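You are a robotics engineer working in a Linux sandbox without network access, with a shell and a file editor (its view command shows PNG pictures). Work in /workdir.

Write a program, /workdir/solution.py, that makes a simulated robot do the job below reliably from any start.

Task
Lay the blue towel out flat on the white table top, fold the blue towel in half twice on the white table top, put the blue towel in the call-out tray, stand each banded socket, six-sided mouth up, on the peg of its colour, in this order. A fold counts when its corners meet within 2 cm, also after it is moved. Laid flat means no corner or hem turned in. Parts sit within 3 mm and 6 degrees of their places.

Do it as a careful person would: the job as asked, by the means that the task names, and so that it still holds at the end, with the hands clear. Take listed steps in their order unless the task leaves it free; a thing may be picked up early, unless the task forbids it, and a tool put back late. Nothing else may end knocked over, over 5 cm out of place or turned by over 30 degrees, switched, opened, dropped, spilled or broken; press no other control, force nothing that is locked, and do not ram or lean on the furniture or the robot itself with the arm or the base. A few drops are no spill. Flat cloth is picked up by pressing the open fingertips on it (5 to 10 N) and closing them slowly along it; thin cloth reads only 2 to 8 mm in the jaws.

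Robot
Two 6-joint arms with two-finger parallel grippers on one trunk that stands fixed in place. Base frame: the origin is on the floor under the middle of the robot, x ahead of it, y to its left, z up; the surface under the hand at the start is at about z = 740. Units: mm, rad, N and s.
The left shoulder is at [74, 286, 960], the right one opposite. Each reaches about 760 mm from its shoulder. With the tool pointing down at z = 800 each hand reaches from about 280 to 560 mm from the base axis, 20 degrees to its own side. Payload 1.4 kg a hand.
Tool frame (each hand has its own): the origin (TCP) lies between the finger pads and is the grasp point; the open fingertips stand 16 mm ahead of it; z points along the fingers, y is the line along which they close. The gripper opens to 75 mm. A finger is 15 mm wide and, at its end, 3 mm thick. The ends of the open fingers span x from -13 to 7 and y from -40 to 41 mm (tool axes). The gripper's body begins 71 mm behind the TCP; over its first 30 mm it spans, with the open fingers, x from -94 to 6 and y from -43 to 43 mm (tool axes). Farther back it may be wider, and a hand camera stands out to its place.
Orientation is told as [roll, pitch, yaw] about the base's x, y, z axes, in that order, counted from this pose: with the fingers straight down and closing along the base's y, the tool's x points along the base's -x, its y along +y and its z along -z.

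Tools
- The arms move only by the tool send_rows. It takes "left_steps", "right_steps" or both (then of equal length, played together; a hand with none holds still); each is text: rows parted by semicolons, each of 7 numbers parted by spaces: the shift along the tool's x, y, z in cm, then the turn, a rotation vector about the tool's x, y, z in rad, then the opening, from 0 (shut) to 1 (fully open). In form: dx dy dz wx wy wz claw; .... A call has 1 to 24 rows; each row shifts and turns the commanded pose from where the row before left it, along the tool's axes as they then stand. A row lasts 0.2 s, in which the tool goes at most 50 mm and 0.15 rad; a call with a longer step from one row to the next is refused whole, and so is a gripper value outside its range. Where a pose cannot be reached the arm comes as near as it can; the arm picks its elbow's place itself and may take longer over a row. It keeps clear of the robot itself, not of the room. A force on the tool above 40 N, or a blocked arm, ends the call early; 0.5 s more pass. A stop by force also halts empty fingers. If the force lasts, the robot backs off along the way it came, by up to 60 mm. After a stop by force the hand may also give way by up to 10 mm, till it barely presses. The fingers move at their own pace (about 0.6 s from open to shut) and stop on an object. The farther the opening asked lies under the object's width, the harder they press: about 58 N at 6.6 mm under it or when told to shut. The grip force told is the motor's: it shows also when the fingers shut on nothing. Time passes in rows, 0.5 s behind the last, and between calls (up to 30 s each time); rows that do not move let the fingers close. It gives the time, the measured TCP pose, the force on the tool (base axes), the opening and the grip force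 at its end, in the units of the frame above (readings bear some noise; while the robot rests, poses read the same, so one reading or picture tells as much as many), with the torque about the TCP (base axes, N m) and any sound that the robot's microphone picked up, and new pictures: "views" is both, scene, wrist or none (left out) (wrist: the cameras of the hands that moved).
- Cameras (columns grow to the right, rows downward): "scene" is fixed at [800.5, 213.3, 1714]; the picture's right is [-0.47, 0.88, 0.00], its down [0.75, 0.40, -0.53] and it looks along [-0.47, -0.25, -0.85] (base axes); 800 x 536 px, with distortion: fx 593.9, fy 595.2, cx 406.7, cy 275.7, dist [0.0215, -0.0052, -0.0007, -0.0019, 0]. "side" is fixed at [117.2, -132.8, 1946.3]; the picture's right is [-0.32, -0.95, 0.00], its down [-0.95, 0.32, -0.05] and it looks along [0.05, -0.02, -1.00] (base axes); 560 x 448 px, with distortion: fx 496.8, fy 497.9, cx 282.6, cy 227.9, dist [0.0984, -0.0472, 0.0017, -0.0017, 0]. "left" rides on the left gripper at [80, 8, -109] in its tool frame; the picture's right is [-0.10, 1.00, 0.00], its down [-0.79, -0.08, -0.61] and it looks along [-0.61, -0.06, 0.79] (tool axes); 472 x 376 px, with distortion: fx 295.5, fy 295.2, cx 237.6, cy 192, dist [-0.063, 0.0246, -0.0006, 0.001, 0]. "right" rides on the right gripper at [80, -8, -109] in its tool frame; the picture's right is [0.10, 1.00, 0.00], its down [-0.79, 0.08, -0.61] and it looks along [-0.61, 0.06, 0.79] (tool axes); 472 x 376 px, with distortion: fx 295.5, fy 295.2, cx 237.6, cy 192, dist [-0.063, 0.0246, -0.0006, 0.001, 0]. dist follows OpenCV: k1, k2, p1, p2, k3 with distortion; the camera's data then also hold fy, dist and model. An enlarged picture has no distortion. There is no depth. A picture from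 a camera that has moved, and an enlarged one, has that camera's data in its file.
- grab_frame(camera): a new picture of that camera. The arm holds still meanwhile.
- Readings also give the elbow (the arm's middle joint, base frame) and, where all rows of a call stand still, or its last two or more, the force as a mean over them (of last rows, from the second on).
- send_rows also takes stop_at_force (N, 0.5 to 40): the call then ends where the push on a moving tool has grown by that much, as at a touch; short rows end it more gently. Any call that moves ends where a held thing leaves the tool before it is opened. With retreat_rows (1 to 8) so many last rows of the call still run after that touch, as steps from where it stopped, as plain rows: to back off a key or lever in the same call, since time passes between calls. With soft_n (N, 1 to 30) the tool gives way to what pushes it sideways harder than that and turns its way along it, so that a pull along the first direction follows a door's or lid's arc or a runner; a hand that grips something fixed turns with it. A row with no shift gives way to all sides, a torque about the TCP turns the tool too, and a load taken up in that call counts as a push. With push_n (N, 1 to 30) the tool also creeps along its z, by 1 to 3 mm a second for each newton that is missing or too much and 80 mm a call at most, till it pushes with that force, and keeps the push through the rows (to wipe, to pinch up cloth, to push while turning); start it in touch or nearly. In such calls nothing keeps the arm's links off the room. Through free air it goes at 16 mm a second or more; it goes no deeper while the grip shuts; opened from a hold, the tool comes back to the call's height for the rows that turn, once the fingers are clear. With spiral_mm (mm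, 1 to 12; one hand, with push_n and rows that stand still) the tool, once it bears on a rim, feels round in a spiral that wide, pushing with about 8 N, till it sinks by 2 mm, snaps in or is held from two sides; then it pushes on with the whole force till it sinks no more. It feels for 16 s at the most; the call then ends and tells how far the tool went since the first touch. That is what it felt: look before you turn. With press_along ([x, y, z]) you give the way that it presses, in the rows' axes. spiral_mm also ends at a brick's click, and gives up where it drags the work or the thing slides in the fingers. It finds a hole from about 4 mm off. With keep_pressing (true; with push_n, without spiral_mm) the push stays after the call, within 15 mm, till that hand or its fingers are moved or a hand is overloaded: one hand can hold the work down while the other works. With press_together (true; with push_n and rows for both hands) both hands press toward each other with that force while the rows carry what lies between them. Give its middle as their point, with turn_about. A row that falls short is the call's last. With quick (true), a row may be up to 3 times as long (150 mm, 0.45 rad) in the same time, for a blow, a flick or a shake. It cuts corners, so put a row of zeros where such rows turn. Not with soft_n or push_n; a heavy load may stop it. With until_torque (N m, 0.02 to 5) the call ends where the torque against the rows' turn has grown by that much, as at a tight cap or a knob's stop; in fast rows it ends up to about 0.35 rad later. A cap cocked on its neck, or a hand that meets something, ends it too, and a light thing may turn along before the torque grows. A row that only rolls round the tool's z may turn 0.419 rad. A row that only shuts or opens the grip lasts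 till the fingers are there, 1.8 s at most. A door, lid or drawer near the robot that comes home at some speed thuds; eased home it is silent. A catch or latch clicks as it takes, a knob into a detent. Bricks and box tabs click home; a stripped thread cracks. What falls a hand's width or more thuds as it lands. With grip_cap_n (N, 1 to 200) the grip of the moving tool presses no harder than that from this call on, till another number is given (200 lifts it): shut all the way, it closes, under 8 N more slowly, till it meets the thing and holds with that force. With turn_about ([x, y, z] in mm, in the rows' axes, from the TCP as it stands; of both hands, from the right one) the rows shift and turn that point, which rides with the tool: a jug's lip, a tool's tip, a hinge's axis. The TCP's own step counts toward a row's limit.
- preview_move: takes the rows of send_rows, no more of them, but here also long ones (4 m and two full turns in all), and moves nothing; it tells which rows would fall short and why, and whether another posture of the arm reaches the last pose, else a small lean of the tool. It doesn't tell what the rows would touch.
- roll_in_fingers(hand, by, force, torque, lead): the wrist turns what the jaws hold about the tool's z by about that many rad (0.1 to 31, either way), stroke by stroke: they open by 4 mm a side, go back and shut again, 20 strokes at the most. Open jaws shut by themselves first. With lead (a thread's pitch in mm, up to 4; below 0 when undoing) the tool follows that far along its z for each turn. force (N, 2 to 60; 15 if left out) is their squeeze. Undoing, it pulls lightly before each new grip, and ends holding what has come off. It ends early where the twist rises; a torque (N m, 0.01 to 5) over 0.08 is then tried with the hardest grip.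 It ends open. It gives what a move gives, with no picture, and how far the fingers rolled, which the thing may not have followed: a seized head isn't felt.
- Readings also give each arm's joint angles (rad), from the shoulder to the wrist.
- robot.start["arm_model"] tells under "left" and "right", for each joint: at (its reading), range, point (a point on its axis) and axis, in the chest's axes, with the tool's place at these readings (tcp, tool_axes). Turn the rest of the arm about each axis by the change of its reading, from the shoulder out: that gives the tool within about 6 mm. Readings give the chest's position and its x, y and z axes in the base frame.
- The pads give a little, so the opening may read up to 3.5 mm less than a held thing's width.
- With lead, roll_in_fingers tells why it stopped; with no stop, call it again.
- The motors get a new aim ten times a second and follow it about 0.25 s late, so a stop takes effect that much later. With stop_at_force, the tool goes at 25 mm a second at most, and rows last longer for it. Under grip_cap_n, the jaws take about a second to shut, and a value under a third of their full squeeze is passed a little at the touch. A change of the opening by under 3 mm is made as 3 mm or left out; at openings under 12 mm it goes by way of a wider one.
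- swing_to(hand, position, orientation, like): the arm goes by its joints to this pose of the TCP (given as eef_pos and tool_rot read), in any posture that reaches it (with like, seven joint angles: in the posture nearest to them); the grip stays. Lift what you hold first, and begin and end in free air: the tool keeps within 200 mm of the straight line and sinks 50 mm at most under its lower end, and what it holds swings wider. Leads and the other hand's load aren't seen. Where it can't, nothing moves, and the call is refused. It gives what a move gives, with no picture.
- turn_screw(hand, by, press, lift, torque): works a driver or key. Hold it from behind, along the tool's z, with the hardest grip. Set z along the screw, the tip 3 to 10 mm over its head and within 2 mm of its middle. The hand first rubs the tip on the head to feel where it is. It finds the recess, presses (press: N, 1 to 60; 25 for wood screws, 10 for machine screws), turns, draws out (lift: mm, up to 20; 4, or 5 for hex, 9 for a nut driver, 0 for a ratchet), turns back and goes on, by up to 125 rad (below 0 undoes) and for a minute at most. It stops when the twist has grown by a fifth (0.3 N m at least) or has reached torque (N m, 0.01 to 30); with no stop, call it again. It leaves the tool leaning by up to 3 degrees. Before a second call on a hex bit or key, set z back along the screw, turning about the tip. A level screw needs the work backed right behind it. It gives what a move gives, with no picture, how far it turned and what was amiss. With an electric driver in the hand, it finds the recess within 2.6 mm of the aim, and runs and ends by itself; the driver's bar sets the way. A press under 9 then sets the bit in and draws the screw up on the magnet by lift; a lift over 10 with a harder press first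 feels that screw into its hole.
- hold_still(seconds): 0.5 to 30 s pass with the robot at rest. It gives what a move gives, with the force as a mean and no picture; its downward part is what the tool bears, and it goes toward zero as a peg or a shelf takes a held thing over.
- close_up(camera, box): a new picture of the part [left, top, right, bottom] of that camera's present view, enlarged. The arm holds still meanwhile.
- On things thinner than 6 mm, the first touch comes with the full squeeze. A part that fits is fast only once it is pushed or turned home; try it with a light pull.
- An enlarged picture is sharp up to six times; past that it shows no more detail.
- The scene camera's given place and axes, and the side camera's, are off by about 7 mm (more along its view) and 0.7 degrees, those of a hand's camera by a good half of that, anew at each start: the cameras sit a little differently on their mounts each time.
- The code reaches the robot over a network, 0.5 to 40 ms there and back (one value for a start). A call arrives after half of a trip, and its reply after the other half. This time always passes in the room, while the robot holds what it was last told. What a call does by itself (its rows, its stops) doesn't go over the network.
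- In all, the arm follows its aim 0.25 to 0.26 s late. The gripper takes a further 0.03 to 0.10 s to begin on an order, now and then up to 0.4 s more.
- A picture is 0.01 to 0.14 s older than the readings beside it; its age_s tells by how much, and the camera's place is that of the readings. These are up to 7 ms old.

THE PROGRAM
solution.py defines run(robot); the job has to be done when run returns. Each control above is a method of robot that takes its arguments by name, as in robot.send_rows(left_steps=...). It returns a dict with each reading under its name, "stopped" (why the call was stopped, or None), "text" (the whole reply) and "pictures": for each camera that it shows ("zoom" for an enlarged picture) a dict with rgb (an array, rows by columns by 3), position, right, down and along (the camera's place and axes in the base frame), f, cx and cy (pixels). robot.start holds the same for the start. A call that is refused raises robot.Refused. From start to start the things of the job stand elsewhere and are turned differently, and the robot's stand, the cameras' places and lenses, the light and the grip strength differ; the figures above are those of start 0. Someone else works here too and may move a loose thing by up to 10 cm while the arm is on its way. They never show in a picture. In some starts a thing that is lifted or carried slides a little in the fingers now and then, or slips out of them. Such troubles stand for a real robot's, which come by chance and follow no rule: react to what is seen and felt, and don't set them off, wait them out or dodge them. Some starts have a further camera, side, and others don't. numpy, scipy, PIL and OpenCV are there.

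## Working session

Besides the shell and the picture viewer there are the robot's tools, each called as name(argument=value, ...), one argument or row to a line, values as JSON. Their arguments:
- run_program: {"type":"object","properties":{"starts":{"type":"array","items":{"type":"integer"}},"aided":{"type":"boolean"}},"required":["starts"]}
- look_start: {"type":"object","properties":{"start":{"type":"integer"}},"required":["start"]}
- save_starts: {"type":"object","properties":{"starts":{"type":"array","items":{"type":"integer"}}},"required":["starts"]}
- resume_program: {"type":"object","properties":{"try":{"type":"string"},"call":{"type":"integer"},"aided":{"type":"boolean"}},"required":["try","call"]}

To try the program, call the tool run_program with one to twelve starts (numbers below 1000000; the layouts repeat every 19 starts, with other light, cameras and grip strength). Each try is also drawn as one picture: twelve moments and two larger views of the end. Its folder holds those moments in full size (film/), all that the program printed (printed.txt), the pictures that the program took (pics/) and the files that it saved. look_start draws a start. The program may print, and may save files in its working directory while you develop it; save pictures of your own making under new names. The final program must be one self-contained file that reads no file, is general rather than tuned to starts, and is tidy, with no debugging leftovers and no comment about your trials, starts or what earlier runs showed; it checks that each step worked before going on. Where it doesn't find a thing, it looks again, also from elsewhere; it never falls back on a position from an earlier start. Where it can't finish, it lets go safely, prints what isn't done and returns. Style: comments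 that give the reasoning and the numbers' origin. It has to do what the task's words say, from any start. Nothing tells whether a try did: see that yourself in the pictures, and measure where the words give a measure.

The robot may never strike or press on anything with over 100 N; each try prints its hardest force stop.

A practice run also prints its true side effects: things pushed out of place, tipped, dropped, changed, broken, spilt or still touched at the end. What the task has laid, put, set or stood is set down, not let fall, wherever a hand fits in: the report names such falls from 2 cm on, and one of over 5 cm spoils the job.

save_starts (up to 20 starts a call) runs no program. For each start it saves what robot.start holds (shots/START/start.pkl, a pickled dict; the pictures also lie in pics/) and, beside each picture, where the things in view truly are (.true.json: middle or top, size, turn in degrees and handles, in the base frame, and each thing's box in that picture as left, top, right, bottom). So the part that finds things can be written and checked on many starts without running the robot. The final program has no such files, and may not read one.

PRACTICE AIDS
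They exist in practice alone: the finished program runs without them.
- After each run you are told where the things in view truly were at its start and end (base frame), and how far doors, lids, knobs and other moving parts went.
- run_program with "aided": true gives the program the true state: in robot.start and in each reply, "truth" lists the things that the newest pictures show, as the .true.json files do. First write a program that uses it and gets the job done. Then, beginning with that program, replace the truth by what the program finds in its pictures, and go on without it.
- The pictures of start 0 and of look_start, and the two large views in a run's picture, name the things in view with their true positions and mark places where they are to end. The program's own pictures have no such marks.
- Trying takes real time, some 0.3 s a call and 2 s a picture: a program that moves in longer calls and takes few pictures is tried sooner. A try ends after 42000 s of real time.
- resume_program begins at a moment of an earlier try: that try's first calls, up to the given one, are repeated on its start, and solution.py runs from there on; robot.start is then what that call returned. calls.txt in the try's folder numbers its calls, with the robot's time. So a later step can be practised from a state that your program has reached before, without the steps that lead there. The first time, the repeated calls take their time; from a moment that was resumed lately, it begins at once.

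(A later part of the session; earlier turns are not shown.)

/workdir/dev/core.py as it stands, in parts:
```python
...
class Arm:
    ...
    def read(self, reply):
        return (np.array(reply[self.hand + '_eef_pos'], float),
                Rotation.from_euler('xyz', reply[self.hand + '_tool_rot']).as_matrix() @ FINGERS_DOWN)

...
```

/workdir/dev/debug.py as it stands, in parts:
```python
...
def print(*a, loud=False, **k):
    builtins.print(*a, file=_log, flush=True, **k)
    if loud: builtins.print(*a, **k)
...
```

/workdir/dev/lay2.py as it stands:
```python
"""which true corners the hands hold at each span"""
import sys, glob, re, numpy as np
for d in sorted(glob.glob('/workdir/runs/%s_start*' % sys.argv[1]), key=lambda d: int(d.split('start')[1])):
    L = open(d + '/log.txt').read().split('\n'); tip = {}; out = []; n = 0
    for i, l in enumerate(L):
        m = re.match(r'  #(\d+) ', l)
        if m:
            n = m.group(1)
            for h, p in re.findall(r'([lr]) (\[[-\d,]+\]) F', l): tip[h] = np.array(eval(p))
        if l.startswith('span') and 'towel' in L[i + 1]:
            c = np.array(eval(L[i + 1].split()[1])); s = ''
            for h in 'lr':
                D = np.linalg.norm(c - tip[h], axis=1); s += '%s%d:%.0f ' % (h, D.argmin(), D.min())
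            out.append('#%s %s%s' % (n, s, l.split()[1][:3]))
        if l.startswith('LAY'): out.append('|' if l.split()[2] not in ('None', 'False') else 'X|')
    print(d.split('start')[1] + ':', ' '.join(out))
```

run_program(
  starts=[0,1,16,17,2,4,11,12,3,5,7,10],
  aided=true,
)

```text
start 0: the program ran to its end; ended at 1444 s after 759 calls; force stops 0; side effects: none; picture: runs/078_start0/film.png
truly, at the start (base frame, mm): blue towel middle [450.0, -269.0, 765.0], its own corners [[493.0, -145.0, 741.0], [457.0, -258.0, 741.0], [417.0, -411.0, 742.0], [390.0, -253.0, 741.0]], 21% lying open; white table top top [500.0, -470.0, 740.0], turned 90.0 degrees; call-out tray top [479.0, 80.0, 744.0], turned -90.0 degrees; red banded socket middle [203.0, -159.0, 755.0], turned -57.0 degrees; blue banded socket middle [264.0, 17.0, 755.0], turned 99.0 degrees; green banded socket middle [253.0, -31.0, 755.0], turned -4.0 degrees; yellow banded socket middle [247.0, -96.0, 755.0], turned -84.0 degrees; purple banded socket middle [213.0, 262.0, 755.0], turned 42.0 degrees; orange banded socket middle [261.0, 158.0, 755.0], turned -83.0 degrees; white banded socket middle [242.0, 60.0, 755.0], turned -63.0 degrees; black banded socket middle [262.0, 109.0, 755.0], turned 71.0 degrees; pink banded socket middle [190.0, 132.0, 755.0], turned -86.0 degrees; call-out tray middle [445.0, 80.0, 754.0], turned -90.0 degrees; guide plate middle [276.0, 425.0, 748.0], turned -90.0 degrees
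truly, at the end (base frame, mm): blue towel middle [430.0, -354.0, 748.0], its own corners [[462.0, -559.0, 747.0], [322.0, -539.0, 741.0], [372.0, -130.0, 743.0], [480.0, -166.0, 748.0]], 58% lying open; white table top top [500.0, -470.0, 740.0], turned 90.0 degrees; call-out tray top [479.0, 80.0, 744.0], turned -90.0 degrees; red banded socket middle [211.0, -52.0, 755.0], turned -52.0 degrees; blue banded socket middle [264.0, 17.0, 755.0], turned 99.0 degrees; green banded socket middle [253.0, -31.0, 755.0], turned -4.0 degrees; yellow banded socket middle [211.0, -7.0, 755.0], turned -103.0 degrees; purple banded socket middle [213.0, 262.0, 755.0], turned 42.0 degrees; orange banded socket middle [261.0, 158.0, 755.0], turned -83.0 degrees; white banded socket middle [242.0, 60.0, 755.0], turned -63.0 degrees; black banded socket middle [262.0, 109.0, 755.0], turned 71.0 degrees; pink banded socket middle [190.0, 132.0, 755.0], turned -86.0 degrees; spring retainer middle [225.0, 627.0, 744.0], turned -90.0 degrees; rocker arm middle [254.0, 555.0, 745.0], turned -90.0 degrees; rocker arm middle [254.0, 503.0, 745.0], turned -90.0 degrees; cover nut middle [290.0, 638.0, 745.0], turned -90.0 degrees
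towel begins at 82 t150 lane [195,-140,742] [1.0,0.05,0.0] 414.0
RES flat   t904 #485 open 1.0 d01 292 d23 285 d03 428 d12 435 d02 528 d13 510
RES state0 t940 #507 open 0.95 d01 250 d23 291 d03 434 d12 436 d02 520 d13 503
RES flat   t1081 #579 open 1.0 d01 295 d23 287 d03 436 d12 432 d02 525 d13 520
RES state1 t1136 #604 open 0.51 d01 7 d23 9 d03 437 d12 433 d02 440 d13 431
RES state2 t1214 #637 open 0.29 d01 22 d23 44 d03 12 d12 37 d02 55 d13 15
RES end t1444 cpu 101 wall 3125

start 1: the program ran to its end; ended at 1384 s after 738 calls; force stops 0; side effects: none; picture: runs/078_start1/film.png
truly, at the start (base frame, mm): blue towel middle [369.0, -295.0, 761.0], its own corners [[455.0, -197.0, 748.0], [378.0, -284.0, 741.0], [327.0, -428.0, 742.0], [255.0, -271.0, 741.0]], 22% lying open; white table top top [500.0, -470.0, 740.0], turned 90.0 degrees; call-out tray top [479.0, 80.0, 744.0], turned -90.0 degrees; red banded socket middle [251.0, 128.0, 755.0], turned 60.0 degrees; blue banded socket middle [233.0, -102.0, 755.0], turned -81.0 degrees; green banded socket middle [263.0, 217.0, 755.0], turned -73.0 degrees; yellow banded socket middle [205.0, 182.0, 755.0], turned 134.0 degrees; purple banded socket middle [267.0, 45.0, 755.0], turned -121.0 degrees; orange banded socket middle [230.0, -203.0, 755.0], turned -12.0 degrees; white banded socket middle [200.0, 98.0, 755.0], turned -6.0 degrees; black banded socket middle [190.0, -6.0, 755.0], turned -87.0 degrees; pink banded socket middle [207.0, 271.0, 755.0], turned -130.0 degrees; call-out tray middle [445.0, 80.0, 754.0], turned -90.0 degrees
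truly, at the end (base frame, mm): blue towel middle [481.0, 51.0, 750.0], its own corners [[394.0, -44.0, 748.0], [410.0, -49.0, 746.0], [403.0, -45.0, 749.0], [400.0, -31.0, 757.0]], 26% lying open; white table top top [500.0, -470.0, 740.0], turned 90.0 degrees; call-out tray top [479.0, 80.0, 744.0], turned -90.0 degrees; red banded socket middle [251.0, 128.0, 755.0], turned 60.0 degrees; blue banded socket middle [213.0, 39.0, 755.0], turned -90.0 degrees; green banded socket middle [263.0, 217.0, 755.0], turned -73.0 degrees; yellow banded socket middle [205.0, 182.0, 755.0], turned 134.0 degrees; purple banded socket middle [267.0, 44.0, 755.0], turned -121.0 degrees; orange banded socket middle [242.0, -37.0, 755.0], turned 14.0 degrees; white banded socket middle [200.0, 98.0, 755.0], turned -6.0 degrees; black banded socket middle [190.0, -6.0, 755.0], turned -87.0 degrees; pink banded socket middle [207.0, 271.0, 755.0], turned -130.0 degrees; rocker arm middle [254.0, 555.0, 745.0], turned -90.0 degrees; guide plate middle [276.0, 425.0, 748.0], turned -90.0 degrees
towel begins at 85 t153 lane [195,-140,742] [1.0,0.0,0.0] 414.0
RES flat   t1116 #598 open 1.0 d01 294 d23 296 d03 430 d12 433 d02 527 d13 519
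RES state1 t1157 #623 open 0.51 d01 5 d23 11 d03 434 d12 438 d02 438 d13 434
RES state2 t1240 #657 open 0.26 d01 21 d23 12 d03 20 d12 7 d02 21 d13 15
RES state3 t1282 #683 open 0.26 d01 17 d23 16 d03 17 d12 9 d02 9 d13 23
RES end t1377 cpu 170 wall 3196

start 16: the program ran to its end; ended at 1361 s after 733 calls; force stops 0; side effects: none; picture: runs/078_start16/film.png
truly, at the start (base frame, mm): blue towel middle [371.0, -236.0, 763.0], its own corners [[439.0, -109.0, 742.0], [396.0, -199.0, 741.0], [322.0, -364.0, 741.0], [271.0, -204.0, 741.0]], 21% lying open; white table top top [500.0, -470.0, 740.0], turned 90.0 degrees; call-out tray top [479.0, 80.0, 744.0], turned -90.0 degrees; red banded socket middle [372.0, -124.0, 755.0], turned 99.0 degrees; blue banded socket middle [275.0, -54.0, 755.0], turned 153.0 degrees; green banded socket middle [198.0, 134.0, 755.0], turned -51.0 degrees; yellow banded socket middle [234.0, 84.0, 755.0], turned 157.0 degrees; purple banded socket middle [194.0, 37.0, 755.0], turned -97.0 degrees; orange banded socket middle [192.0, 187.0, 755.0], turned -102.0 degrees; white banded socket middle [213.0, -64.0, 755.0], turned 73.0 degrees; black banded socket middle [197.0, 243.0, 755.0], turned -12.0 degrees; pink banded socket middle [276.0, 186.0, 755.0], turned -179.0 degrees; call-out tray middle [445.0, 80.0, 754.0], turned -90.0 degrees
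truly, at the end (base frame, mm): blue towel middle [380.0, -332.0, 742.0], its own corners [[240.0, -126.0, 748.0], [469.0, -125.0, 741.0], [539.0, -532.0, 748.0], [247.0, -557.0, 744.0]], 94% lying open; white table top top [500.0, -470.0, 740.0], turned 90.0 degrees; call-out tray top [479.0, 80.0, 744.0], turned -90.0 degrees; red banded socket middle [272.0, -4.0, 755.0], turned 125.0 degrees; blue banded socket middle [275.0, -54.0, 755.0], turned 153.0 degrees; green banded socket middle [198.0, 134.0, 755.0], turned -51.0 degrees; yellow banded socket middle [234.0, 84.0, 755.0], turned 157.0 degrees; purple banded socket middle [194.0, 37.0, 755.0], turned -97.0 degrees; orange banded socket middle [192.0, 187.0, 755.0], turned -102.0 degrees; white banded socket middle [213.0, -64.0, 755.0], turned 73.0 degrees; black banded socket middle [197.0, 243.0, 755.0], turned -12.0 degrees; pink banded socket middle [276.0, 186.0, 755.0], turned -179.0 degrees; spring retainer middle [225.0, 627.0, 744.0], turned -90.0 degrees; rocker arm middle [254.0, 555.0, 745.0], turned -90.0 degrees; cover nut middle [290.0, 638.0, 745.0], turned -90.0 degrees; cork gasket middle [432.0, 515.0, 749.0], turned -90.0 degrees
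towel begins at 67 t130 lane [195,-140,742] [1.0,0.0,0.0] 414.0
RES end t1361 cpu 104 wall 3041

start 17: the program ran to its end; ended at 1378 s after 686 calls; force stops 0; side effects: none; picture: runs/078_start17/film.png
truly, at the start (base frame, mm): blue towel middle [382.0, -293.0, 764.0], its own corners [[462.0, -197.0, 751.0], [392.0, -272.0, 741.0], [321.0, -413.0, 741.0], [302.0, -257.0, 741.0]], 20% lying open; white table top top [500.0, -470.0, 740.0], turned 90.0 degrees; call-out tray top [479.0, 80.0, 744.0], turned -90.0 degrees; red banded socket middle [253.0, 41.0, 755.0], turned -97.0 degrees; blue banded socket middle [278.0, -74.0, 755.0], turned 67.0 degrees; green banded socket middle [230.0, 132.0, 755.0], turned 171.0 degrees; yellow banded socket middle [274.0, -8.0, 755.0], turned 77.0 degrees; purple banded socket middle [225.0, -157.0, 755.0], turned 81.0 degrees; orange banded socket middle [199.0, 216.0, 755.0], turned -63.0 degrees; white banded socket middle [270.0, 86.0, 755.0], turned -98.0 degrees; black banded socket middle [190.0, 113.0, 755.0], turned -104.0 degrees; pink banded socket middle [250.0, 256.0, 755.0], turned -133.0 degrees; call-out tray middle [445.0, 80.0, 754.0], turned -90.0 degrees
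truly, at the end (base frame, mm): blue towel middle [423.0, -365.0, 745.0], its own corners [[361.0, -589.0, 741.0], [434.0, -533.0, 742.0], [390.0, -148.0, 741.0], [321.0, -162.0, 742.0]], 53% lying open; white table top top [500.0, -470.0, 740.0], turned 90.0 degrees; call-out tray top [479.0, 80.0, 744.0], turned -90.0 degrees; red banded socket middle [253.0, 41.0, 755.0], turned -97.0 degrees; blue banded socket middle [246.0, -50.0, 755.0], turned 39.0 degrees; green banded socket middle [230.0, 132.0, 755.0], turned 171.0 degrees; yellow banded socket middle [275.0, -6.0, 755.0], turned 77.0 degrees; purple banded socket middle [228.0, -5.0, 755.0], turned 20.0 degrees; orange banded socket middle [199.0, 216.0, 755.0], turned -63.0 degrees; white banded socket middle [270.0, 86.0, 755.0], turned -98.0 degrees; black banded socket middle [190.0, 113.0, 755.0], turned -104.0 degrees; pink banded socket middle [250.0, 256.0, 755.0], turned -133.0 degrees; rocker arm middle [254.0, 555.0, 745.0], turned -90.0 degrees; rocker arm middle [254.0, 503.0, 745.0], turned -90.0 degrees; cover nut middle [290.0, 638.0, 745.0], turned -90.0 degrees; guide plate middle [276.0, 425.0, 748.0], turned -90.0 degrees
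towel begins at 83 t156 lane [195,-140,742] [1.0,0.05,0.0] 414.0
RES end t1378 cpu 94 wall 3078

start 2: the program ran to its end; ended at 1101 s after 609 calls; force stops 0; side effects: none; picture: runs/078_start2/film.png
truly, at the start (base frame, mm): blue towel middle [380.0, 92.0, 767.0], its own corners [[462.0, 195.0, 753.0], [400.0, 82.0, 741.0], [299.0, -4.0, 742.0], [324.0, 102.0, 741.0]], 16% lying open; white table top top [500.0, -170.0, 740.0], turned 90.0 degrees; call-out tray top [479.0, 380.0, 744.0], turned -90.0 degrees; red banded socket middle [196.0, 151.0, 755.0], turned 7.0 degrees; blue banded socket middle [246.0, 448.0, 755.0], turned 126.0 degrees; green banded socket middle [198.0, 424.0, 755.0], turned -66.0 degrees; yellow banded socket middle [247.0, 384.0, 755.0], turned -179.0 degrees; purple banded socket middle [266.0, 524.0, 755.0], turned -11.0 degrees; orange banded socket middle [204.0, 477.0, 755.0], turned -163.0 degrees; white banded socket middle [264.0, 282.0, 755.0], turned -129.0 degrees; black banded socket middle [192.0, 309.0, 755.0], turned 75.0 degrees; pink banded socket middle [246.0, 113.0, 755.0], turned -145.0 degrees; call-out tray middle [445.0, 380.0, 754.0], turned -90.0 degrees
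truly, at the end (base frame, mm): blue towel middle [471.0, 338.0, 750.0], its own corners [[384.0, 250.0, 759.0], [387.0, 264.0, 757.0], [383.0, 254.0, 759.0], [389.0, 249.0, 752.0]], 26% lying open; white table top top [500.0, -170.0, 740.0], turned 90.0 degrees; call-out tray top [479.0, 380.0, 744.0], turned -90.0 degrees; red banded socket middle [355.0, 521.0, 773.0], turned 109.0 degrees; blue banded socket middle [355.0, 486.0, 773.0], turned 111.0 degrees; green banded socket middle [355.0, 450.0, 773.0], turned 21.0 degrees; yellow banded socket middle [355.0, 415.0, 773.0], turned 169.0 degrees; purple banded socket middle [354.0, 380.0, 773.0], turned 0.0 degrees; orange banded socket middle [355.0, 345.0, 773.0], turned -153.0 degrees; white banded socket middle [355.0, 310.0, 773.0], turned -54.0 degrees; black banded socket middle [355.0, 274.0, 773.0], turned 142.0 degrees; pink banded socket middle [355.0, 240.0, 773.0], turned -174.0 degrees; folded orange t-shirt middle [371.0, -739.0, 769.0], turned -89.0 degrees; folded orange t-shirt middle [388.0, -734.0, 749.0], turned -91.0 degrees
towel begins at 182 t326 lane [195,0,742] [1.0,0.0,0.0] 414.0
RES flat   t628 #333 open 1.0 d01 294 d23 292 d03 436 d12 428 d02 521 d13 523
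RES state1 t680 #358 open 0.5 d01 3 d23 9 d03 437 d12 431 d02 433 d13 435
RES state2 t779 #391 open 0.26 d01 8 d23 18 d03 6 d12 16 d02 16 d13 5
RES state3 t824 #417 open 0.26 d01 14 d23 10 d03 9 d12 11 d02 4 d13 16
RES end t1098 cpu 238 wall 2223

start 4: the program ran to its end; ended at 1416 s after 712 calls; force stops 0; side effects: none; picture: runs/078_start4/film.png
truly, at the start (base frame, mm): blue towel middle [380.0, 97.0, 768.0], its own corners [[454.0, 202.0, 741.0], [396.0, 142.0, 741.0], [325.0, -29.0, 741.0], [334.0, 147.0, 741.0]], 18% lying open; white table top top [500.0, -170.0, 740.0], turned 90.0 degrees; call-out tray top [479.0, 380.0, 744.0], turned -90.0 degrees; red banded socket middle [276.0, 334.0, 755.0], turned 119.0 degrees; blue banded socket middle [195.0, 447.0, 755.0], turned -139.0 degrees; green banded socket middle [250.0, 545.0, 755.0], turned 67.0 degrees; yellow banded socket middle [189.0, 522.0, 755.0], turned -25.0 degrees; purple banded socket middle [280.0, 279.0, 755.0], turned -138.0 degrees; orange banded socket middle [253.0, 83.0, 755.0], turned 83.0 degrees; white banded socket middle [270.0, 443.0, 755.0], turned 101.0 degrees; black banded socket middle [212.0, 318.0, 755.0], turned -84.0 degrees; pink banded socket middle [200.0, 257.0, 755.0], turned -56.0 degrees; call-out tray middle [445.0, 380.0, 754.0], turned -90.0 degrees; guide plate middle [276.0, 725.0, 748.0], turned -90.0 degrees
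truly, at the end (base frame, mm): blue towel middle [396.0, -228.0, 748.0], its own corners [[277.0, -66.0, 741.0], [418.0, -19.0, 753.0], [422.0, -290.0, 799.0], [349.0, -297.0, 763.0]], 40% lying open; white table top top [500.0, -170.0, 740.0], turned 90.0 degrees; call-out tray top [479.0, 380.0, 744.0], turned -90.0 degrees; red banded socket middle [276.0, 334.0, 755.0], turned 119.0 degrees; blue banded socket middle [195.0, 447.0, 755.0], turned -139.0 degrees; green banded socket middle [250.0, 545.0, 755.0], turned 67.0 degrees; yellow banded socket middle [189.0, 522.0, 755.0], turned -25.0 degrees; purple banded socket middle [280.0, 279.0, 755.0], turned -138.0 degrees; orange banded socket middle [211.0, 147.0, 755.0], turned 77.0 degrees; white banded socket middle [270.0, 443.0, 755.0], turned 101.0 degrees; black banded socket middle [212.0, 318.0, 755.0], turned -84.0 degrees; pink banded socket middle [200.0, 257.0, 755.0], turned -56.0 degrees; guide plate middle [276.0, 725.0, 748.0], turned -90.0 degrees; folded orange t-shirt middle [371.0, -739.0, 769.0], turned -89.0 degrees; folded orange t-shirt middle [388.0, -734.0, 749.0], turned -91.0 degrees
towel begins at 66 t122 lane [205,0,742] [1.0,0.0,0.0] 414.0
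RES end t1416 cpu 96 wall 3382

start 11: the program ran to its end; ended at 927 s after 528 calls; force stops 0; side effects: none; picture: runs/078_start11/film.png
truly, at the start (base frame, mm): blue towel middle [380.0, 81.0, 762.0], its own corners [[442.0, 212.0, 750.0], [391.0, 98.0, 741.0], [326.0, -54.0, 742.0], [319.0, 144.0, 741.0]], 26% lying open; white table top top [500.0, -170.0, 740.0], turned 90.0 degrees; call-out tray top [479.0, 380.0, 744.0], turned -90.0 degrees; red banded socket middle [186.0, 226.0, 755.0], turned 98.0 degrees; blue banded socket middle [188.0, 301.0, 755.0], turned -37.0 degrees; green banded socket middle [267.0, 415.0, 755.0], turned -116.0 degrees; yellow banded socket middle [253.0, 507.0, 755.0], turned -16.0 degrees; purple banded socket middle [233.0, 207.0, 755.0], turned -58.0 degrees; orange banded socket middle [184.0, 567.0, 755.0], turned -99.0 degrees; white banded socket middle [208.0, 497.0, 755.0], turned -42.0 degrees; black banded socket middle [271.0, 333.0, 755.0], turned -57.0 degrees; pink banded socket middle [261.0, 458.0, 755.0], turned -102.0 degrees; call-out tray middle [445.0, 380.0, 754.0], turned -90.0 degrees
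truly, at the end (base frame, mm): blue towel middle [453.0, 338.0, 752.0], its own corners [[369.0, 273.0, 774.0], [371.0, 268.0, 773.0], [355.0, 265.0, 759.0], [359.0, 277.0, 759.0]], 27% lying open; white table top top [500.0, -170.0, 740.0], turned 90.0 degrees; call-out tray top [479.0, 380.0, 744.0], turned -90.0 degrees; red banded socket middle [354.0, 521.0, 773.0], turned -161.0 degrees; blue banded socket middle [354.0, 485.0, 773.0], turned 61.0 degrees; green banded socket middle [354.0, 450.0, 773.0], turned -119.0 degrees; yellow banded socket middle [354.0, 415.0, 773.0], turned -7.0 degrees; purple banded socket middle [354.0, 380.0, 773.0], turned 28.0 degrees; orange banded socket middle [354.0, 345.0, 773.0], turned -104.0 degrees; white banded socket middle [354.0, 310.0, 773.0], turned 19.0 degrees; black banded socket middle [353.0, 274.0, 775.0], turned 164.0 degrees; pink banded socket middle [355.0, 239.0, 773.0], turned 109.0 degrees; guide plate middle [276.0, 725.0, 748.0], turned -90.0 degrees; folded orange t-shirt middle [371.0, -739.0, 769.0], turned -89.0 degrees; folded orange t-shirt middle [388.0, -734.0, 749.0], turned -91.0 degrees; call-out tray middle [445.0, 380.0, 754.0], turned -90.0 degrees
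towel begins at 51 t71 lane [195,0,742] [1.0,0.0,0.0] 414.0
RES flat   t365 #192 open 0.98 d01 290 d23 291 d03 425 d12 434 d02 526 d13 510
RES state1 t406 #217 open 0.5 d01 9 d23 12 d03 432 d12 433 d02 442 d13 423
RES state2 t511 #251 open 0.27 d01 10 d23 17 d03 23 d12 22 d02 12 d13 32
RES state3 t558 #278 open 0.27 d01 14 d23 21 d03 24 d12 19 d02 19 d13 21
RES end t924 cpu 222 wall 2202

start 12: the program ran to its end; ended at 1402 s after 743 calls; force stops 0; side effects: none; picture: runs/078_start12/film.png
truly, at the start (base frame, mm): blue towel middle [446.0, -2.0, 765.0], its own corners [[441.0, 145.0, 741.0], [458.0, 29.0, 741.0], [435.0, -140.0, 743.0], [379.0, 11.0, 741.0]], 20% lying open; white table top top [500.0, -170.0, 740.0], turned 90.0 degrees; call-out tray top [479.0, 380.0, 744.0], turned -90.0 degrees; red banded socket middle [198.0, 245.0, 755.0], turned -116.0 degrees; blue banded socket middle [268.0, 368.0, 755.0], turned 98.0 degrees; green banded socket middle [260.0, 501.0, 755.0], turned -94.0 degrees; yellow banded socket middle [227.0, 341.0, 755.0], turned -7.0 degrees; purple banded socket middle [256.0, 294.0, 755.0], turned -161.0 degrees; orange banded socket middle [275.0, 412.0, 755.0], turned 100.0 degrees; white banded socket middle [226.0, 136.0, 755.0], turned -1.0 degrees; black banded socket middle [210.0, 528.0, 755.0], turned 87.0 degrees; pink banded socket middle [220.0, 445.0, 755.0], turned -68.0 degrees; call-out tray middle [445.0, 380.0, 754.0], turned -90.0 degrees
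truly, at the end (base frame, mm): blue towel middle [368.0, -209.0, 741.0], its own corners [[238.0, 19.0, 741.0], [508.0, -23.0, 741.0], [503.0, -432.0, 744.0], [214.0, -411.0, 752.0]], 99% lying open; white table top top [500.0, -170.0, 740.0], turned 90.0 degrees; call-out tray top [479.0, 380.0, 744.0], turned -90.0 degrees; red banded socket middle [198.0, 245.0, 755.0], turned -116.0 degrees; blue banded socket middle [268.0, 368.0, 755.0], turned 98.0 degrees; green banded socket middle [260.0, 501.0, 755.0], turned -94.0 degrees; yellow banded socket middle [227.0, 341.0, 755.0], turned -7.0 degrees; purple banded socket middle [256.0, 294.0, 755.0], turned -161.0 degrees; orange banded socket middle [275.0, 412.0, 755.0], turned 100.0 degrees; white banded socket middle [226.0, 136.0, 755.0], turned -1.0 degrees; black banded socket middle [210.0, 528.0, 755.0], turned 87.0 degrees; pink banded socket middle [220.0, 445.0, 755.0], turned -68.0 degrees; guide plate middle [276.0, 725.0, 748.0], turned -90.0 degrees; rocker arm middle [254.0, 803.0, 745.0], turned -90.0 degrees; rocker arm middle [254.0, 855.0, 745.0], turned -90.0 degrees; folded orange t-shirt middle [371.0, -739.0, 769.0], turned -89.0 degrees
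towel begins at 51 t71 lane [195,0,742] [1.0,0.0,0.0] 414.0
RES end t1402 cpu 92 wall 3190

start 3: the program ran to its end; ended at 1472 s after 805 calls; force stops 0; side effects: none; picture: runs/078_start3/film.png
truly, at the start (base frame, mm): blue towel middle [349.0, -270.0, 767.0], its own corners [[464.0, -217.0, 744.0], [346.0, -264.0, 741.0], [215.0, -301.0, 746.0], [365.0, -208.0, 744.0]], 19% lying open; white table top top [304.0, -474.0, 740.0], turned 45.0 degrees; call-out tray top [678.0, -70.0, 744.0], turned -135.0 degrees; red banded socket middle [345.0, 3.0, 755.0], turned -80.0 degrees; blue banded socket middle [443.0, -1.0, 755.0], turned 161.0 degrees; green banded socket middle [470.0, 32.0, 755.0], turned 156.0 degrees; yellow banded socket middle [523.0, 68.0, 755.0], turned 75.0 degrees; purple banded socket middle [385.0, 51.0, 755.0], turned 124.0 degrees; orange banded socket middle [580.0, 205.0, 755.0], turned -145.0 degrees; white banded socket middle [621.0, 240.0, 755.0], turned -111.0 degrees; black banded socket middle [549.0, 114.0, 755.0], turned -153.0 degrees; pink banded socket middle [533.0, 174.0, 755.0], turned -161.0 degrees
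truly, at the end (base frame, mm): blue towel middle [382.0, -408.0, 752.0], its own corners [[412.0, -222.0, 741.0], [409.0, -193.0, 745.0], [385.0, -603.0, 748.0], [244.0, -581.0, 741.0]], 41% lying open; white table top top [304.0, -474.0, 740.0], turned 45.0 degrees; call-out tray top [678.0, -70.0, 744.0], turned -135.0 degrees; red banded socket middle [345.0, 3.0, 755.0], turned -80.0 degrees; blue banded socket middle [443.0, -1.0, 755.0], turned 161.0 degrees; green banded socket middle [470.0, 32.0, 755.0], turned 156.0 degrees; yellow banded socket middle [523.0, 68.0, 755.0], turned 75.0 degrees; purple banded socket middle [385.0, 51.0, 755.0], turned 124.0 degrees; orange banded socket middle [580.0, 205.0, 755.0], turned -145.0 degrees; white banded socket middle [621.0, 240.0, 755.0], turned -111.0 degrees; black banded socket middle [549.0, 114.0, 755.0], turned -153.0 degrees; pink banded socket middle [533.0, 174.0, 755.0], turned -161.0 degrees; folded orange t-shirt middle [-190.0, -785.0, 769.0], turned -134.0 degrees; folded orange t-shirt middle [-174.0, -793.0, 749.0], turned -136.0 degrees
towel begins at 58 t83 lane [195,-180,742] [1.0,-0.1,0.0] 364.0
RES end t1472 cpu 133 wall 3612

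start 5: the program ran to its end; ended at 1358 s after 1408 calls; force stops 13, the hardest at 149 N; side effects: none; picture: runs/078_start5/film.png
truly, at the start (base frame, mm): blue towel middle [336.0, -342.0, 767.0], its own corners [[467.0, -307.0, 747.0], [353.0, -331.0, 741.0], [210.0, -360.0, 741.0], [279.0, -274.0, 741.0]], 17% lying open; white table top top [304.0, -545.0, 740.0], turned 45.0 degrees; call-out tray top [678.0, -141.0, 744.0], turned -135.0 degrees; red banded socket middle [553.0, 61.0, 755.0], turned -154.0 degrees; blue banded socket middle [471.0, -11.0, 755.0], turned -113.0 degrees; green banded socket middle [590.0, 155.0, 755.0], turned 116.0 degrees; yellow banded socket middle [518.0, 34.0, 755.0], turned -24.0 degrees; purple banded socket middle [450.0, 35.0, 755.0], turned 6.0 degrees; orange banded socket middle [547.0, 113.0, 755.0], turned 176.0 degrees; white banded socket middle [410.0, -40.0, 755.0], turned 108.0 degrees; black banded socket middle [384.0, -80.0, 755.0], turned -65.0 degrees; pink banded socket middle [602.0, 74.0, 755.0], turned -143.0 degrees; call-out tray middle [654.0, -117.0, 754.0], turned -135.0 degrees
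truly, at the end (base frame, mm): blue towel middle [293.0, -274.0, 752.0], its own corners [[480.0, -286.0, 741.0], [343.0, -333.0, 743.0], [273.0, -310.0, 763.0], [328.0, -329.0, 766.0]], 34% lying open; white table top top [304.0, -545.0, 740.0], turned 45.0 degrees; call-out tray top [678.0, -141.0, 744.0], turned -135.0 degrees; red banded socket middle [553.0, 61.0, 755.0], turned -154.0 degrees; blue banded socket middle [471.0, -11.0, 755.0], turned -113.0 degrees; green banded socket middle [590.0, 155.0, 755.0], turned 116.0 degrees; yellow banded socket middle [518.0, 34.0, 755.0], turned -24.0 degrees; purple banded socket middle [450.0, 35.0, 755.0], turned 6.0 degrees; orange banded socket middle [547.0, 113.0, 755.0], turned 176.0 degrees; white banded socket middle [410.0, -40.0, 755.0], turned 108.0 degrees; black banded socket middle [384.0, -80.0, 755.0], turned -65.0 degrees; pink banded socket middle [602.0, 74.0, 755.0], turned -143.0 degrees
towel begins at 58 t86 lane [195,-250,742] [1.0,0.0,0.0] 324.0
RES end t1358 cpu 334 wall 2540

start 7: the program ran to its end; ended at 860 s after 490 calls; force stops 0; side effects: none; picture: runs/078_start7/film.png
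truly, at the start (base frame, mm): blue towel middle [397.0, -260.0, 768.0], its own corners [[517.0, -193.0, 741.0], [432.0, -250.0, 741.0], [251.0, -316.0, 741.0], [350.0, -186.0, 741.0]], 20% lying open; white table top top [304.0, -474.0, 740.0], turned 45.0 degrees; call-out tray top [678.0, -70.0, 744.0], turned -135.0 degrees; red banded socket middle [430.0, 8.0, 755.0], turned -157.0 degrees; blue banded socket middle [424.0, -40.0, 755.0], turned -175.0 degrees; green banded socket middle [297.0, -60.0, 755.0], turned 97.0 degrees; yellow banded socket middle [515.0, 65.0, 755.0], turned 95.0 degrees; purple banded socket middle [566.0, 163.0, 755.0], turned -68.0 degrees; orange banded socket middle [576.0, 218.0, 755.0], turned 37.0 degrees; white banded socket middle [487.0, 116.0, 755.0], turned -174.0 degrees; black banded socket middle [262.0, -85.0, 755.0], turned -33.0 degrees; pink banded socket middle [656.0, 210.0, 755.0], turned -67.0 degrees
truly, at the end (base frame, mm): blue towel middle [657.0, -105.0, 751.0], its own corners [[532.0, -104.0, 754.0], [537.0, -128.0, 748.0], [531.0, -114.0, 745.0], [560.0, -132.0, 745.0]], 26% lying open; white table top top [304.0, -474.0, 740.0], turned 45.0 degrees; call-out tray top [678.0, -70.0, 744.0], turned -135.0 degrees; red banded socket middle [691.0, 117.0, 773.0], turned -162.0 degrees; blue banded socket middle [666.0, 93.0, 773.0], turned 159.0 degrees; green banded socket middle [641.0, 67.0, 773.0], turned 107.0 degrees; yellow banded socket middle [616.0, 43.0, 773.0], turned 55.0 degrees; purple banded socket middle [591.0, 18.0, 773.0], turned -124.0 degrees; orange banded socket middle [566.0, -7.0, 773.0], turned -27.0 degrees; white banded socket middle [541.0, -32.0, 773.0], turned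 -172.0 degrees; black banded socket middle [516.0, -57.0, 773.0], turned -65.0 degrees; pink banded socket middle [491.0, -81.0, 773.0], turned -40.0 degrees; folded orange t-shirt middle [-190.0, -785.0, 769.0], turned -134.0 degrees; folded orange t-shirt middle [-174.0, -793.0, 749.0], turned -136.0 degrees
towel begins at 58 t82 lane [195,-170,742] [1.0,-0.1,0.0] 359.0
RES flat   t384 #199 open 1.0 d01 296 d23 294 d03 432 d12 437 d02 528 d13 523
RES state1 t436 #224 open 0.51 d01 8 d23 9 d03 435 d12 435 d02 440 d13 429
RES state2 t509 #257 open 0.26 d01 11 d23 70 d03 65 d12 13 d02 9 d13 57
RES state3 t548 #283 open 0.26 d01 25 d23 34 d03 41 d12 15 d02 13 d13 25
RES end t857 cpu 139 wall 1952

start 10: the program ran to its end; ended at 1398 s after 760 calls; force stops 0; side effects: none; picture: runs/078_start10/film.png
truly, at the start (base frame, mm): blue towel middle [350.0, -297.0, 763.0], its own corners [[487.0, -258.0, 741.0], [370.0, -281.0, 741.0], [206.0, -329.0, 741.0], [296.0, -232.0, 741.0]], 19% lying open; white table top top [304.0, -474.0, 740.0], turned 45.0 degrees; call-out tray top [678.0, -70.0, 744.0], turned -135.0 degrees; red banded socket middle [410.0, -4.0, 755.0], turned -98.0 degrees; blue banded socket middle [365.0, -23.0, 755.0], turned -93.0 degrees; green banded socket middle [517.0, 54.0, 755.0], turned -172.0 degrees; yellow banded socket middle [438.0, 93.0, 755.0], turned 110.0 degrees; purple banded socket middle [545.0, 158.0, 755.0], turned 43.0 degrees; orange banded socket middle [607.0, 224.0, 755.0], turned -133.0 degrees; white banded socket middle [325.0, -64.0, 755.0], turned -97.0 degrees; black banded socket middle [715.0, 189.0, 755.0], turned -86.0 degrees; pink banded socket middle [628.0, 180.0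, 755.0], turned -93.0 degrees
truly, at the end (base frame, mm): blue towel middle [429.0, -375.0, 750.0], its own corners [[328.0, -373.0, 741.0], [506.0, -583.0, 753.0], [312.0, -418.0, 741.0], [444.0, -160.0, 741.0]], 34% lying open; white table top top [304.0, -474.0, 740.0], turned 45.0 degrees; call-out tray top [678.0, -70.0, 744.0], turned -135.0 degrees; red banded socket middle [410.0, -4.0, 755.0], turned -98.0 degrees; blue banded socket middle [365.0, -23.0, 755.0], turned -93.0 degrees; green banded socket middle [517.0, 54.0, 755.0], turned -172.0 degrees; yellow banded socket middle [438.0, 93.0, 755.0], turned 110.0 degrees; purple banded socket middle [545.0, 158.0, 755.0], turned 43.0 degrees; orange banded socket middle [607.0, 224.0, 755.0], turned -133.0 degrees; white banded socket middle [325.0, -64.0, 755.0], turned -97.0 degrees; black banded socket middle [715.0, 189.0, 755.0], turned -86.0 degrees; pink banded socket middle [628.0, 180.0, 755.0], turned -93.0 degrees; folded orange t-shirt middle [-190.0, -785.0, 769.0], turned -134.0 degrees; folded orange t-shirt middle [-174.0, -793.0, 749.0], turned -136.0 degrees
towel begins at 58 t86 lane [195,-220,742] [1.0,0.0,0.0] 359.0
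RES flat   t385 #205 open 1.0 d01 294 d23 294 d03 426 d12 434 d02 524 d13 517
RES state1 t431 #230 open 0.52 d01 8 d23 14 d03 428 d12 437 d02 441 d13 424
RES state2 t508 #264 open 0.28 d01 118 d23 183 d03 25 d12 134 d02 160 d13 140
RES flat   t1107 #603 open 1.0 d01 291 d23 291 d03 432 d12 425 d02 517 d13 519
RES state1 t1152 #628 open 0.51 d01 13 d23 3 d03 431 d12 426 d02 429 d13 428
RES state2 t1229 #662 open 0.26 d01 51 d23 65 d03 61 d12 68 d02 34 d13 35
RES end t1398 cpu 126 wall 3276
```

```bash
cd /workdir/dev && python3 lay.py 078 2>&1 | cut -c1-700
```

```text
0: =.20 Al(413)hh(361)>out =.57 N409(368)>out =.67 N428s(393)>inw =.83 N426s(400)>out =.62 N426s(382)>inw =.89 =.92 N418s(390)>inw =.95 =.94 Al(415)h(376)>out =.62 N420s(395)>inw =.89 =.98 N429s(393)>inw =.95 =.99 [flat t904 #485] [state0 t940 520] =.95 =.95 N433s(399)>out =.61 N423s(401)>inw =.96 =1.00 [flat t1081 #579] [state1 t1136 (7, 9)] [state2 t1214 55] =.28 Al(459)h(398)>out =.49 Al(457)h(391)>out [end t1444 ?]
1: =.21 All(421)hh(373)>out =.56 N412(429)>out =.41 AlllX =.43 Al(427)hh(373)>out =.28 Alll(408)hhX =.52 Al(394)hX =.54 Al(439)hh(381)>out =.63 N420s(399)>inw =.85 N426s(392)>out =.62 N420s(394)>inw =1.00 [flat t1116 #598] [state1 t1157 (5, 11)] [state2 t1240 21] [state3 t1282 23] [end t1377 ?]
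2: =.17 AlX =.33 Al(444)hh(392)>out =.64 N429(394)>inw =.92 =1.00 [flat t628 #333] [state1 t680 (3, 9)] [state2 t779 18] [state3 t824 16] [end t1098 ?]
3: =.19 Al(357)h(379)>out =.52 All(397)hX =.39 AX =.39 Al(457)hhX =.41 Al(396)hX =.34 All(424)hh(386)>out =.54 Al(460)h(413)h(428)hh(392)>out =.64 N426(382)>inw =.84 N420s(389)>out =.51 All(348)h(401)>out =.38 Al(433)hh(392)>out =.51 All(453)hh(381)>out =.53 Al(421)h(376)>out [end t1472 ?]
4: =.17 Al(408)hh(506)hh(417)hhX =.28 Al(421)hh(407)hh(463)hX =.36 AX =.36 Al(440)hhX =.40 Al(413)hh(381)>out =.42 Al(444)hh(352)>out =.55 N421s(464)>out =.32 Al(451)hh(352)>out =.65 N422s(400)>inw =.92 N409s(392)>out =.55 N422(Non)X =.31 All(384)h(330)>out [end t1416 ?]
5: =.16 AX =.13 A!X =.13 A!X =.32 A!!X =.32 AX =.32 AX =.32 AX =.32 AX =.32 AX =.32 AX =.32 AX =.32 AX =.32 AX =.32 AX =.32 AX =.32 AX =.32 AX =.32 AX =.32 AX =.32 AX =.32 AX =.32 AX =.32 AX =.32 AX =.32 AX =.32 AX =.32 AX =.32 AX =.32 AX =.32 AX =.32 AX =.32 AX =.32 AX =.32 AX =.32 AX =.32 A!X =.32 AX =.32 AX =.32 AX =.32 AX =.32 A!X =.32 A!X =.32 AX =.32 A!!X =.32 AX =.32 AX =.32 AX =.32 AX =.32 AX =.32 AX =.32 AX =.32 AX =.32 AX =.32 AX =.32 AX =.32 AX =.32 AX =.32 A!!X =.32 A!X =.32 AX =.32 AX =.32 AX =.32 AX =.32 AX =.32 AX =.32 AX =.32 AX =.32 AX =.32 AX =.32 AX =.32 AX =.32 AX =.32 AX =.32 AX =.32 AX =.32 AX =.32 AX =.32 AX =.32 AX =.32 AX =.32 AX =.32 AX =.32 A!X =.32 AX =.32 AX =.32
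7: =.18 Al(350)hX =.27 Al(420)hh(376)>out =.63 N423s(395)>inw =1.00 [flat t384 #199] [state1 t436 (8, 9)] [state2 t509 70] [state3 t548 41] [end t857 ?]
10: =.18 Al(383)hX =.50 Al(416)h(387)>out =.62 N420s(391)>inw =.94 =1.00 [flat t385 #205] [state1 t431 (8, 14)] [state2 t508 183] =.26 All(338)hX =.30 All(384)hX =.55 N408X =.54 All(418)hhX =.46 AX =.46 Al(391)h(370)>out =.61 N415(386)>inw =.97 =.97 N428s(382)>inw =1.00 [flat t1107 #603] [state1 t1152 (13, 3)] [state2 t1229 68] =.25 Al(365)hX =.59 N351(309)>out [end t1398 ?]
11: =.24 Al(420)hh(404)hh(500)h(399)>out =.56 N424s(388)>inw =.98 [flat t365 #192] [state1 t406 (9, 12)] [state2 t511 32] [state3 t558 24] [end t924 ?]
12: =.18 Al(302)hX =.53 AX =.53 Al(436)hhX =.32 Al(432)h(383)>out =.60 N420s(392)>inw =.95 N428s(394)>out =.63 N409(374)>inw =.96 =1.00 N417X =.98 Al(442)h(369)>out =.67 N426s(389)>inw =.97 N431s(393)>out =.63 N407(377)>inw =.96 =1.00 N416X =.24 Al(414)h(381)>out =.53 Al(468)h(360)>out =.58 N401(372)>inw =.89 N408(372)>out =.62 N425s(387)>inw [end t1402 ?]
16: =.20 Al(394)hX =.35 AlX =.28 AlllX =.46 Al(415)hh(341)>out =.63 N415(383)>inw =.99 =.99 N418(380)>out =.62 N424s(392)>inw =1.01 N432s(404)>out =.63 N413(378)>inw =.84 N424(403)>out =.56 Al(378)hX =.86 N419s(384)>out =.57 N422s(400)>inw =.91 =.93 N428(395)>out =.49 Allll(417)h(315)>out =.63 N424s(393)>inw [end t1361 ?]
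17: =.18 Al(422)h(393)>out =.48 Al(420)hhX =.54 Al(427)hhX =.38 Al(407)hh(369)>out =.58 N418s(393)>inw =.99 N431s(404)>out =.61 N424(379)>inw =.97 =.99 N433(394)>out =.63 N429s(405)>inw =1.00 N427s(396)>out =.62 Al(408)h(365)>out =.58 N424s(378)>inw =.98 N419s(394)>out =.62 N426(377)>inw =.87 =.90 N423(381)>out [end t1378 ?]
```

```bash
cd /workdir/dev && python3 lay2.py 078 2>&1 | sed 's/#[0-9]* //g' | cut -c1-560; grep -n "force\|block" ../runs/078_start5/log.txt | head -5 | cut -c1-200
```

```text
0: l0:25 r2:73 413 l0:20 r3:18 361 | l1:26 r2:18 368 | l0:29 r3:23 393 | l0:31 r3:18 400 | l1:29 r2:18 382 | l1:20 r2:36 390 | l0:24 r2:31 415 l0:25 r3:25 376 | l1:18 r2:9 395 | l1:26 r2:25 393 | l1:26 r2:15 399 | l0:21 r3:19 401 | l3:26 r1:38 459 l3:26 r0:23 398 | l3:23 r1:18 457 l3:19 r0:22 391 |
1: l0:46 r2:28 421 l0:41 r3:16 373 | l0:28 r2:24 429 | X| l2:24 r0:33 427 l2:17 r1:20 373 | l2:23 r1:37 408 X| l0:27 r2:37 394 X| l2:31 r0:25 439 l2:28 r1:16 381 | l3:21 r0:17 399 | l3:28 r0:21 392 | l2:22 r1:19 394 |
2: X| l1:34 r3:72 444 l1:34 r2:19 392 | l0:29 r3:23 394 |
3: l2:28 r0:141 357 l2:27 r1:25 379 | l3:22 r1:24 397 X| X| l2:27 r0:29 457 X| l0:51 r2:36 396 X| l2:28 r0:54 424 l2:27 r1:60 386 | l2:28 r0:19 460 l2:29 r1:19 413 l2:28 r0:65 428 l2:33 r1:23 392 | l3:45 r0:27 382 | l3:57 r0:25 389 | l3:43 r0:86 348 l3:59 r1:24 401 | l0:30 r2:47 433 l0:26 r3:28 392 | l0:38 r2:21 453 l0:35 r3:23 381 | l1:25 r3:16 421 l1:24 r2:19 376 |
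4: l1:84 r2:88 408 l1:83 r3:28 506 l1:83 r2:20 417 X| l3:35 r1:31 421 l3:30 r0:19 407 l3:30 r1:49 463 X| X| l2:35 r0:25 440 X| l0:43 r2:75 413 l0:36 r3:46 381 | l0:24 r2:21 444 l0:19 r3:26 352 | l0:14 r2:21 464 | l3:25 r1:22 451 l3:27 r0:33 352 | l2:18 r1:20 400 | l2:17 r1:10 392 | l0:423 r0:24 Non X| l1:2 r3:72 384 l1:6 r2:52 330 |
5: X| X| X| X| X| X| X| X| X| X| X| X| X| X| X| X| X| X| X| X| X| X| X| X| X| X| X| X| X| X| X| X| X| X| X| X| X| X| X| X| X| X| X| X| X| X| X| X| X| X| X| X| X| X| X| X| X| X| X| X| X| X| X| X| X| X| X| X| X| X| X| X| X| X| X| X| X| X| X| X| X| X| X| X| X| X| X| X| X| X| X| X| X| X| X| X| X| X| X| X| X| X| X| X| X| X| X| X| X| X| X| X| X| X| X| X| X| X| X| X| X| X| X| X| X| X|
7: l2:24 r0:170 350 X| l0:19 r2:26 420 l0:17 r3:27 376 | l1:26 r2:25 395 |
10: l2:17 r0:65 383 X| l0:20 r2:21 416 l0:19 r3:28 387 | l1:38 r2:24 391 | l2:17 r0:106 338 X| l0:46 r2:80 384 X| X| l2:24 r0:17 418 X| X| l1:25 r3:11 391 l1:24 r2:26 370 | l0:31 r3:24 386 | l0:45 r3:22 382 | l3:20 r1:142 365 X| l3:107 r1:107 309 |
11: l0:19 r2:80 420 l0:16 r3:17 404 l0:14 r2:28 500 l0:15 r3:24 399 | l1:28 r2:23 388 |
12: l0:24 r3:71 302 X| X| l3:28 r1:42 436 X| l1:35 r3:35 432 l1:31 r2:21 383 | l0:25 r3:29 392 | l0:32 r3:29 394 | l1:8 r2:24 374 | X| l1:33 r3:16 442 l1:21 r2:18 369 | l0:30 r3:30 389 | l0:31 r3:28 393 | l1:23 r2:25 377 | X| l0:31 r2:85 414 l0:30 r3:18 381 | l0:36 r2:35 468 l0:31 r3:29 360 | l1:17 r2:28 372 | l1:16 r2:27 372 | l0:32 r3:30 387 |
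16: l0:28 r2:85 394 X| X| X| l3:32 r1:43 415 l3:31 r0:15 341 | l2:23 r1:24 383 | l2:25 r1:21 380 | l3:26 r0:27 392 | l3:23 r0:19 404 | l2:21 r1:21 378 | l2:21 r1:38 403 | l3:98 r0:25 378 X| l3:16 r0:21 384 | l2:21 r1:33 400 | l2:31 r1:29 395 | l1:6 r3:41 417 l1:5 r2:45 315 | l0:27 r3:24 393 |
17: l1:32 r3:29 422 l1:28 r2:21 393 | l2:22 r0:107 420 X| l0:34 r2:32 427 X| l2:48 r0:47 407 l2:46 r1:30 369 | l3:23 r0:24 393 | l3:26 r0:25 404 | l2:31 r1:18 379 | l2:30 r1:14 394 | l3:26 r0:23 405 | l3:27 r0:28 396 | l2:32 r0:68 408 l2:25 r1:19 365 | l3:35 r0:29 378 | l3:21 r0:23 394 | l2:28 r1:27 377 | l2:29 r1:28 381 |
51:  #91 t208 r24 r [361,-223,748] F[2,0,2] o3.7 g10 stopped in row 20 (right hand): the force on the tool passed its limit at 149 N (the readings are from after t
80:  #126 t316 r24 r [369,-220,757] F[2,0,3] o4.4 g50 stopped in row 20 (right hand): the force on the tool passed its limit at 53 N (the readings are from after th
115:  #167 t432 r2 r [235,-298,1611] F[0,0,0] o42.6 g0 stopped in row 2 (right hand): the force on the tool passed its limit at 40 N (the readings are from after the
116:  #168 t433 r7 r [224,-281,1632] F[0,-1,0] o48.5 g0 stopped in row 3 (right hand): the force on the tool passed its limit at 40 N (the readings are from after the
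504:  #492 t676 r13 r [265,-703,1339] F[1,-11,16] o75.0 g0 stopped in row 2 (right hand): the force on the tool passed its limit at 40 N (the readings are from after the
```

```bash
cd /workdir/dev && cat > flat.py <<'EOF'
import sys, glob, re, numpy as np
for d in sorted(glob.glob('/workdir/runs/%s_start*' % sys.argv[1]), key=lambda d: int(d.split('start')[1])):
    L = open(d + '/log.txt').read().split('\n')
    for i, l in enumerate(L):
        if l.startswith('flat?') and float(l.split('area ')[1][:5]) > float(sys.argv[2]):
            j = max(k for k in range(i) if L[k].startswith('survey'))
            t = L[j + 1].split(); c = np.array(eval(t[1]))
            o = np.argsort(c[:, 0]); near, far = sorted(c[o[:2]].tolist(), key=lambda p: -p[1]), sorted(c[o[2:]].tolist(), key=lambda p: p[1])
            c = np.array(near + far); s = np.linalg.norm((c - np.roll(c, -1, 0))[:, :2], axis=1)
            nxt = next((m for m in L[i + 1:] if m.startswith(('RES', 'near', 'LAY', 'flat?'))), '')
            print(d.split('start')[1], L[j].split()[2], l[15:].replace('area ', '').replace('blunt ', ''), 'true', np.round(np.array([432, 294] * 2) - s).astype(int).tolist(), 'z', (c[:, 2] - 741).tolist(), t[2], 'top', t[4][:3], 'OK' if nxt.startswith('RES flat') else nxt[:4])
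EOF
python3 flat.py 078 0.93 | tr -d "'" | sed 's/, /,/g'
```

```text
0 298 [-1,21,0,1] 0.954 [9,2,2,4] true [5,37,4,7] z [11,0,10,0] 0.94 top 758 flat
0 316 [-1,19,1,8] 0.942 [7,2,2,4] true [8,33,5,8] z [11,0,10,0] 0.94 top 757 LAY 
0 441 [0,10,2,1] 0.988 [4,1,2,2] true [-1,12,3,3] z [9,0,9,0] 0.99 top 754 near
0 467 [-3,33,1,0] 0.956 [6,7,3,2] true [1,44,1,2] z [10,0,9,0] 0.96 top 760 flat
0 485 [-3,8,3,0] 0.995 [5,1,2,2] true [-3,9,4,2] z [9,0,9,0] 1.0 top 751 OK
0 507 [-2,3,-1,34] 0.953 [6,2,3,5] true [-4,3,-2,44] z [9,0,9,0] 0.95 top 769 flat
0 509 [-2,3,-1,34] 0.953 [6,1,2,5] true [-4,3,-2,44] z [9,0,9,0] 0.95 top 769 near
0 561 [-1,25,-2,1] 0.964 [1,5,4,3] true [-3,38,-3,-3] z [0,0,11,0] 0.97 top 758 flat
0 579 [-2,0,1,0] 1.008 [0,3,4,2] true [-4,7,0,-1] z [0,0,11,0] 1.0 top 752 OK
1 598 [-3,2,-1,1] 1.008 [1,4,3,1] true [-1,0,1,-2] z [2,0,0,4] 1.0 top 748 OK
2 333 [-3,5,2,1] 1.000 [1,5,3,3] true [-3,2,4,0] z [0,2,0,0] 1.0 top 747 OK
7 199 [-3,3,2,1] 1.005 [1,3,2,0] true [-5,0,0,-2] z [2,0,0,4] 1.0 top 746 OK
10 187 [6,11,-2,5] 0.948 [5,2,6,5] true [13,1,5,-1] z [1,0,0,6] 0.95 top 760 flat
10 205 [0,3,-1,-2] 1.006 [2,0,6,5] true [-2,0,7,0] z [0,0,0,6] 1.0 top 747 OK
10 566 [-3,5,0,13] 0.978 [3,4,6,7] true [0,3,5,23] z [5,0,0,4] 0.98 top 754 flat
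10 578 [-3,4,-1,13] 0.979 [3,4,7,7] true [0,3,5,23] z [5,0,0,4] 0.98 top 754 near
10 603 [-5,2,1,-1] 1.005 [2,5,7,5] true [0,3,7,3] z [5,0,0,4] 1.0 top 749 OK
11 192 [-2,4,7,3] 0.988 [4,2,6,1] true [-1,3,8,5] z [0,0,0,0] 0.98 top 747 OK
12 262 [1,32,-2,2] 0.951 [1,2,1,21] true [0,33,17,18] z [0,1,2,0] 0.94 top 758 near
12 314 [7,18,0,2] 0.967 [15,4,3,1] true [27,20,-3,19] z [16,0,0,0] 0.96 top 757 flat
12 332 [-2,1,0,-1] 1.008 [14,2,3,1] true [13,1,-2,15] z [16,0,0,0] 1.0 top 757 near
12 365 [6,5,-3,10] 0.983 [16,5,3,2] true [29,8,-5,17] z [15,0,0,0] 0.97 top 757 LAY 
12 449 [-3,24,0,-2] 0.975 [1,3,4,17] true [-2,25,23,7] z [0,1,2,0] 0.97 top 757 near
12 502 [4,21,-2,1] 0.963 [12,2,4,2] true [19,19,-4,9] z [20,0,0,0] 0.96 top 761 flat
12 520 [-2,2,-2,0] 1.005 [12,2,4,2] true [11,0,-2,8] z [20,0,0,0] 1.0 top 761 near
16 317 [-3,2,4,4] 0.997 [1,15,2,6] true [10,24,12,5] z [2,0,17,9] 1.0 top 758 flat
16 335 [-2,1,4,3] 0.999 [1,15,2,6] true [11,22,11,4] z [2,0,17,9] 0.99 top 758 near
16 387 [-3,0,-2,0] 1.013 [1,2,8,1] true [-3,5,5,-3] z [0,0,13,0] 1.0 top 754 near
16 581 [3,30,0,3] 0.938 [1,8,2,1] true [7,49,1,0] z [4,3,3,4] 0.94 top 757 near
17 354 [-2,3,7,-2] 0.998 [1,2,11,3] true [-4,10,17,0] z [1,0,12,2] 1.0 top 753 near
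17 404 [-1,21,0,2] 0.971 [1,21,3,2] true [19,35,-1,-2] z [3,0,0,0] 0.97 top 761 flat
17 422 [-2,3,0,3] 0.998 [1,15,3,1] true [16,16,-1,-2] z [3,0,0,0] 1.0 top 746 near
17 472 [0,1,-1,-1] 1.005 [2,3,11,2] true [2,8,8,-1] z [1,0,11,0] 1.0 top 752 near
17 581 [10,3,0,0] 0.987 [2,0,12,4] true [9,12,9,1] z [4,0,13,2] 0.98 top 754 near
```

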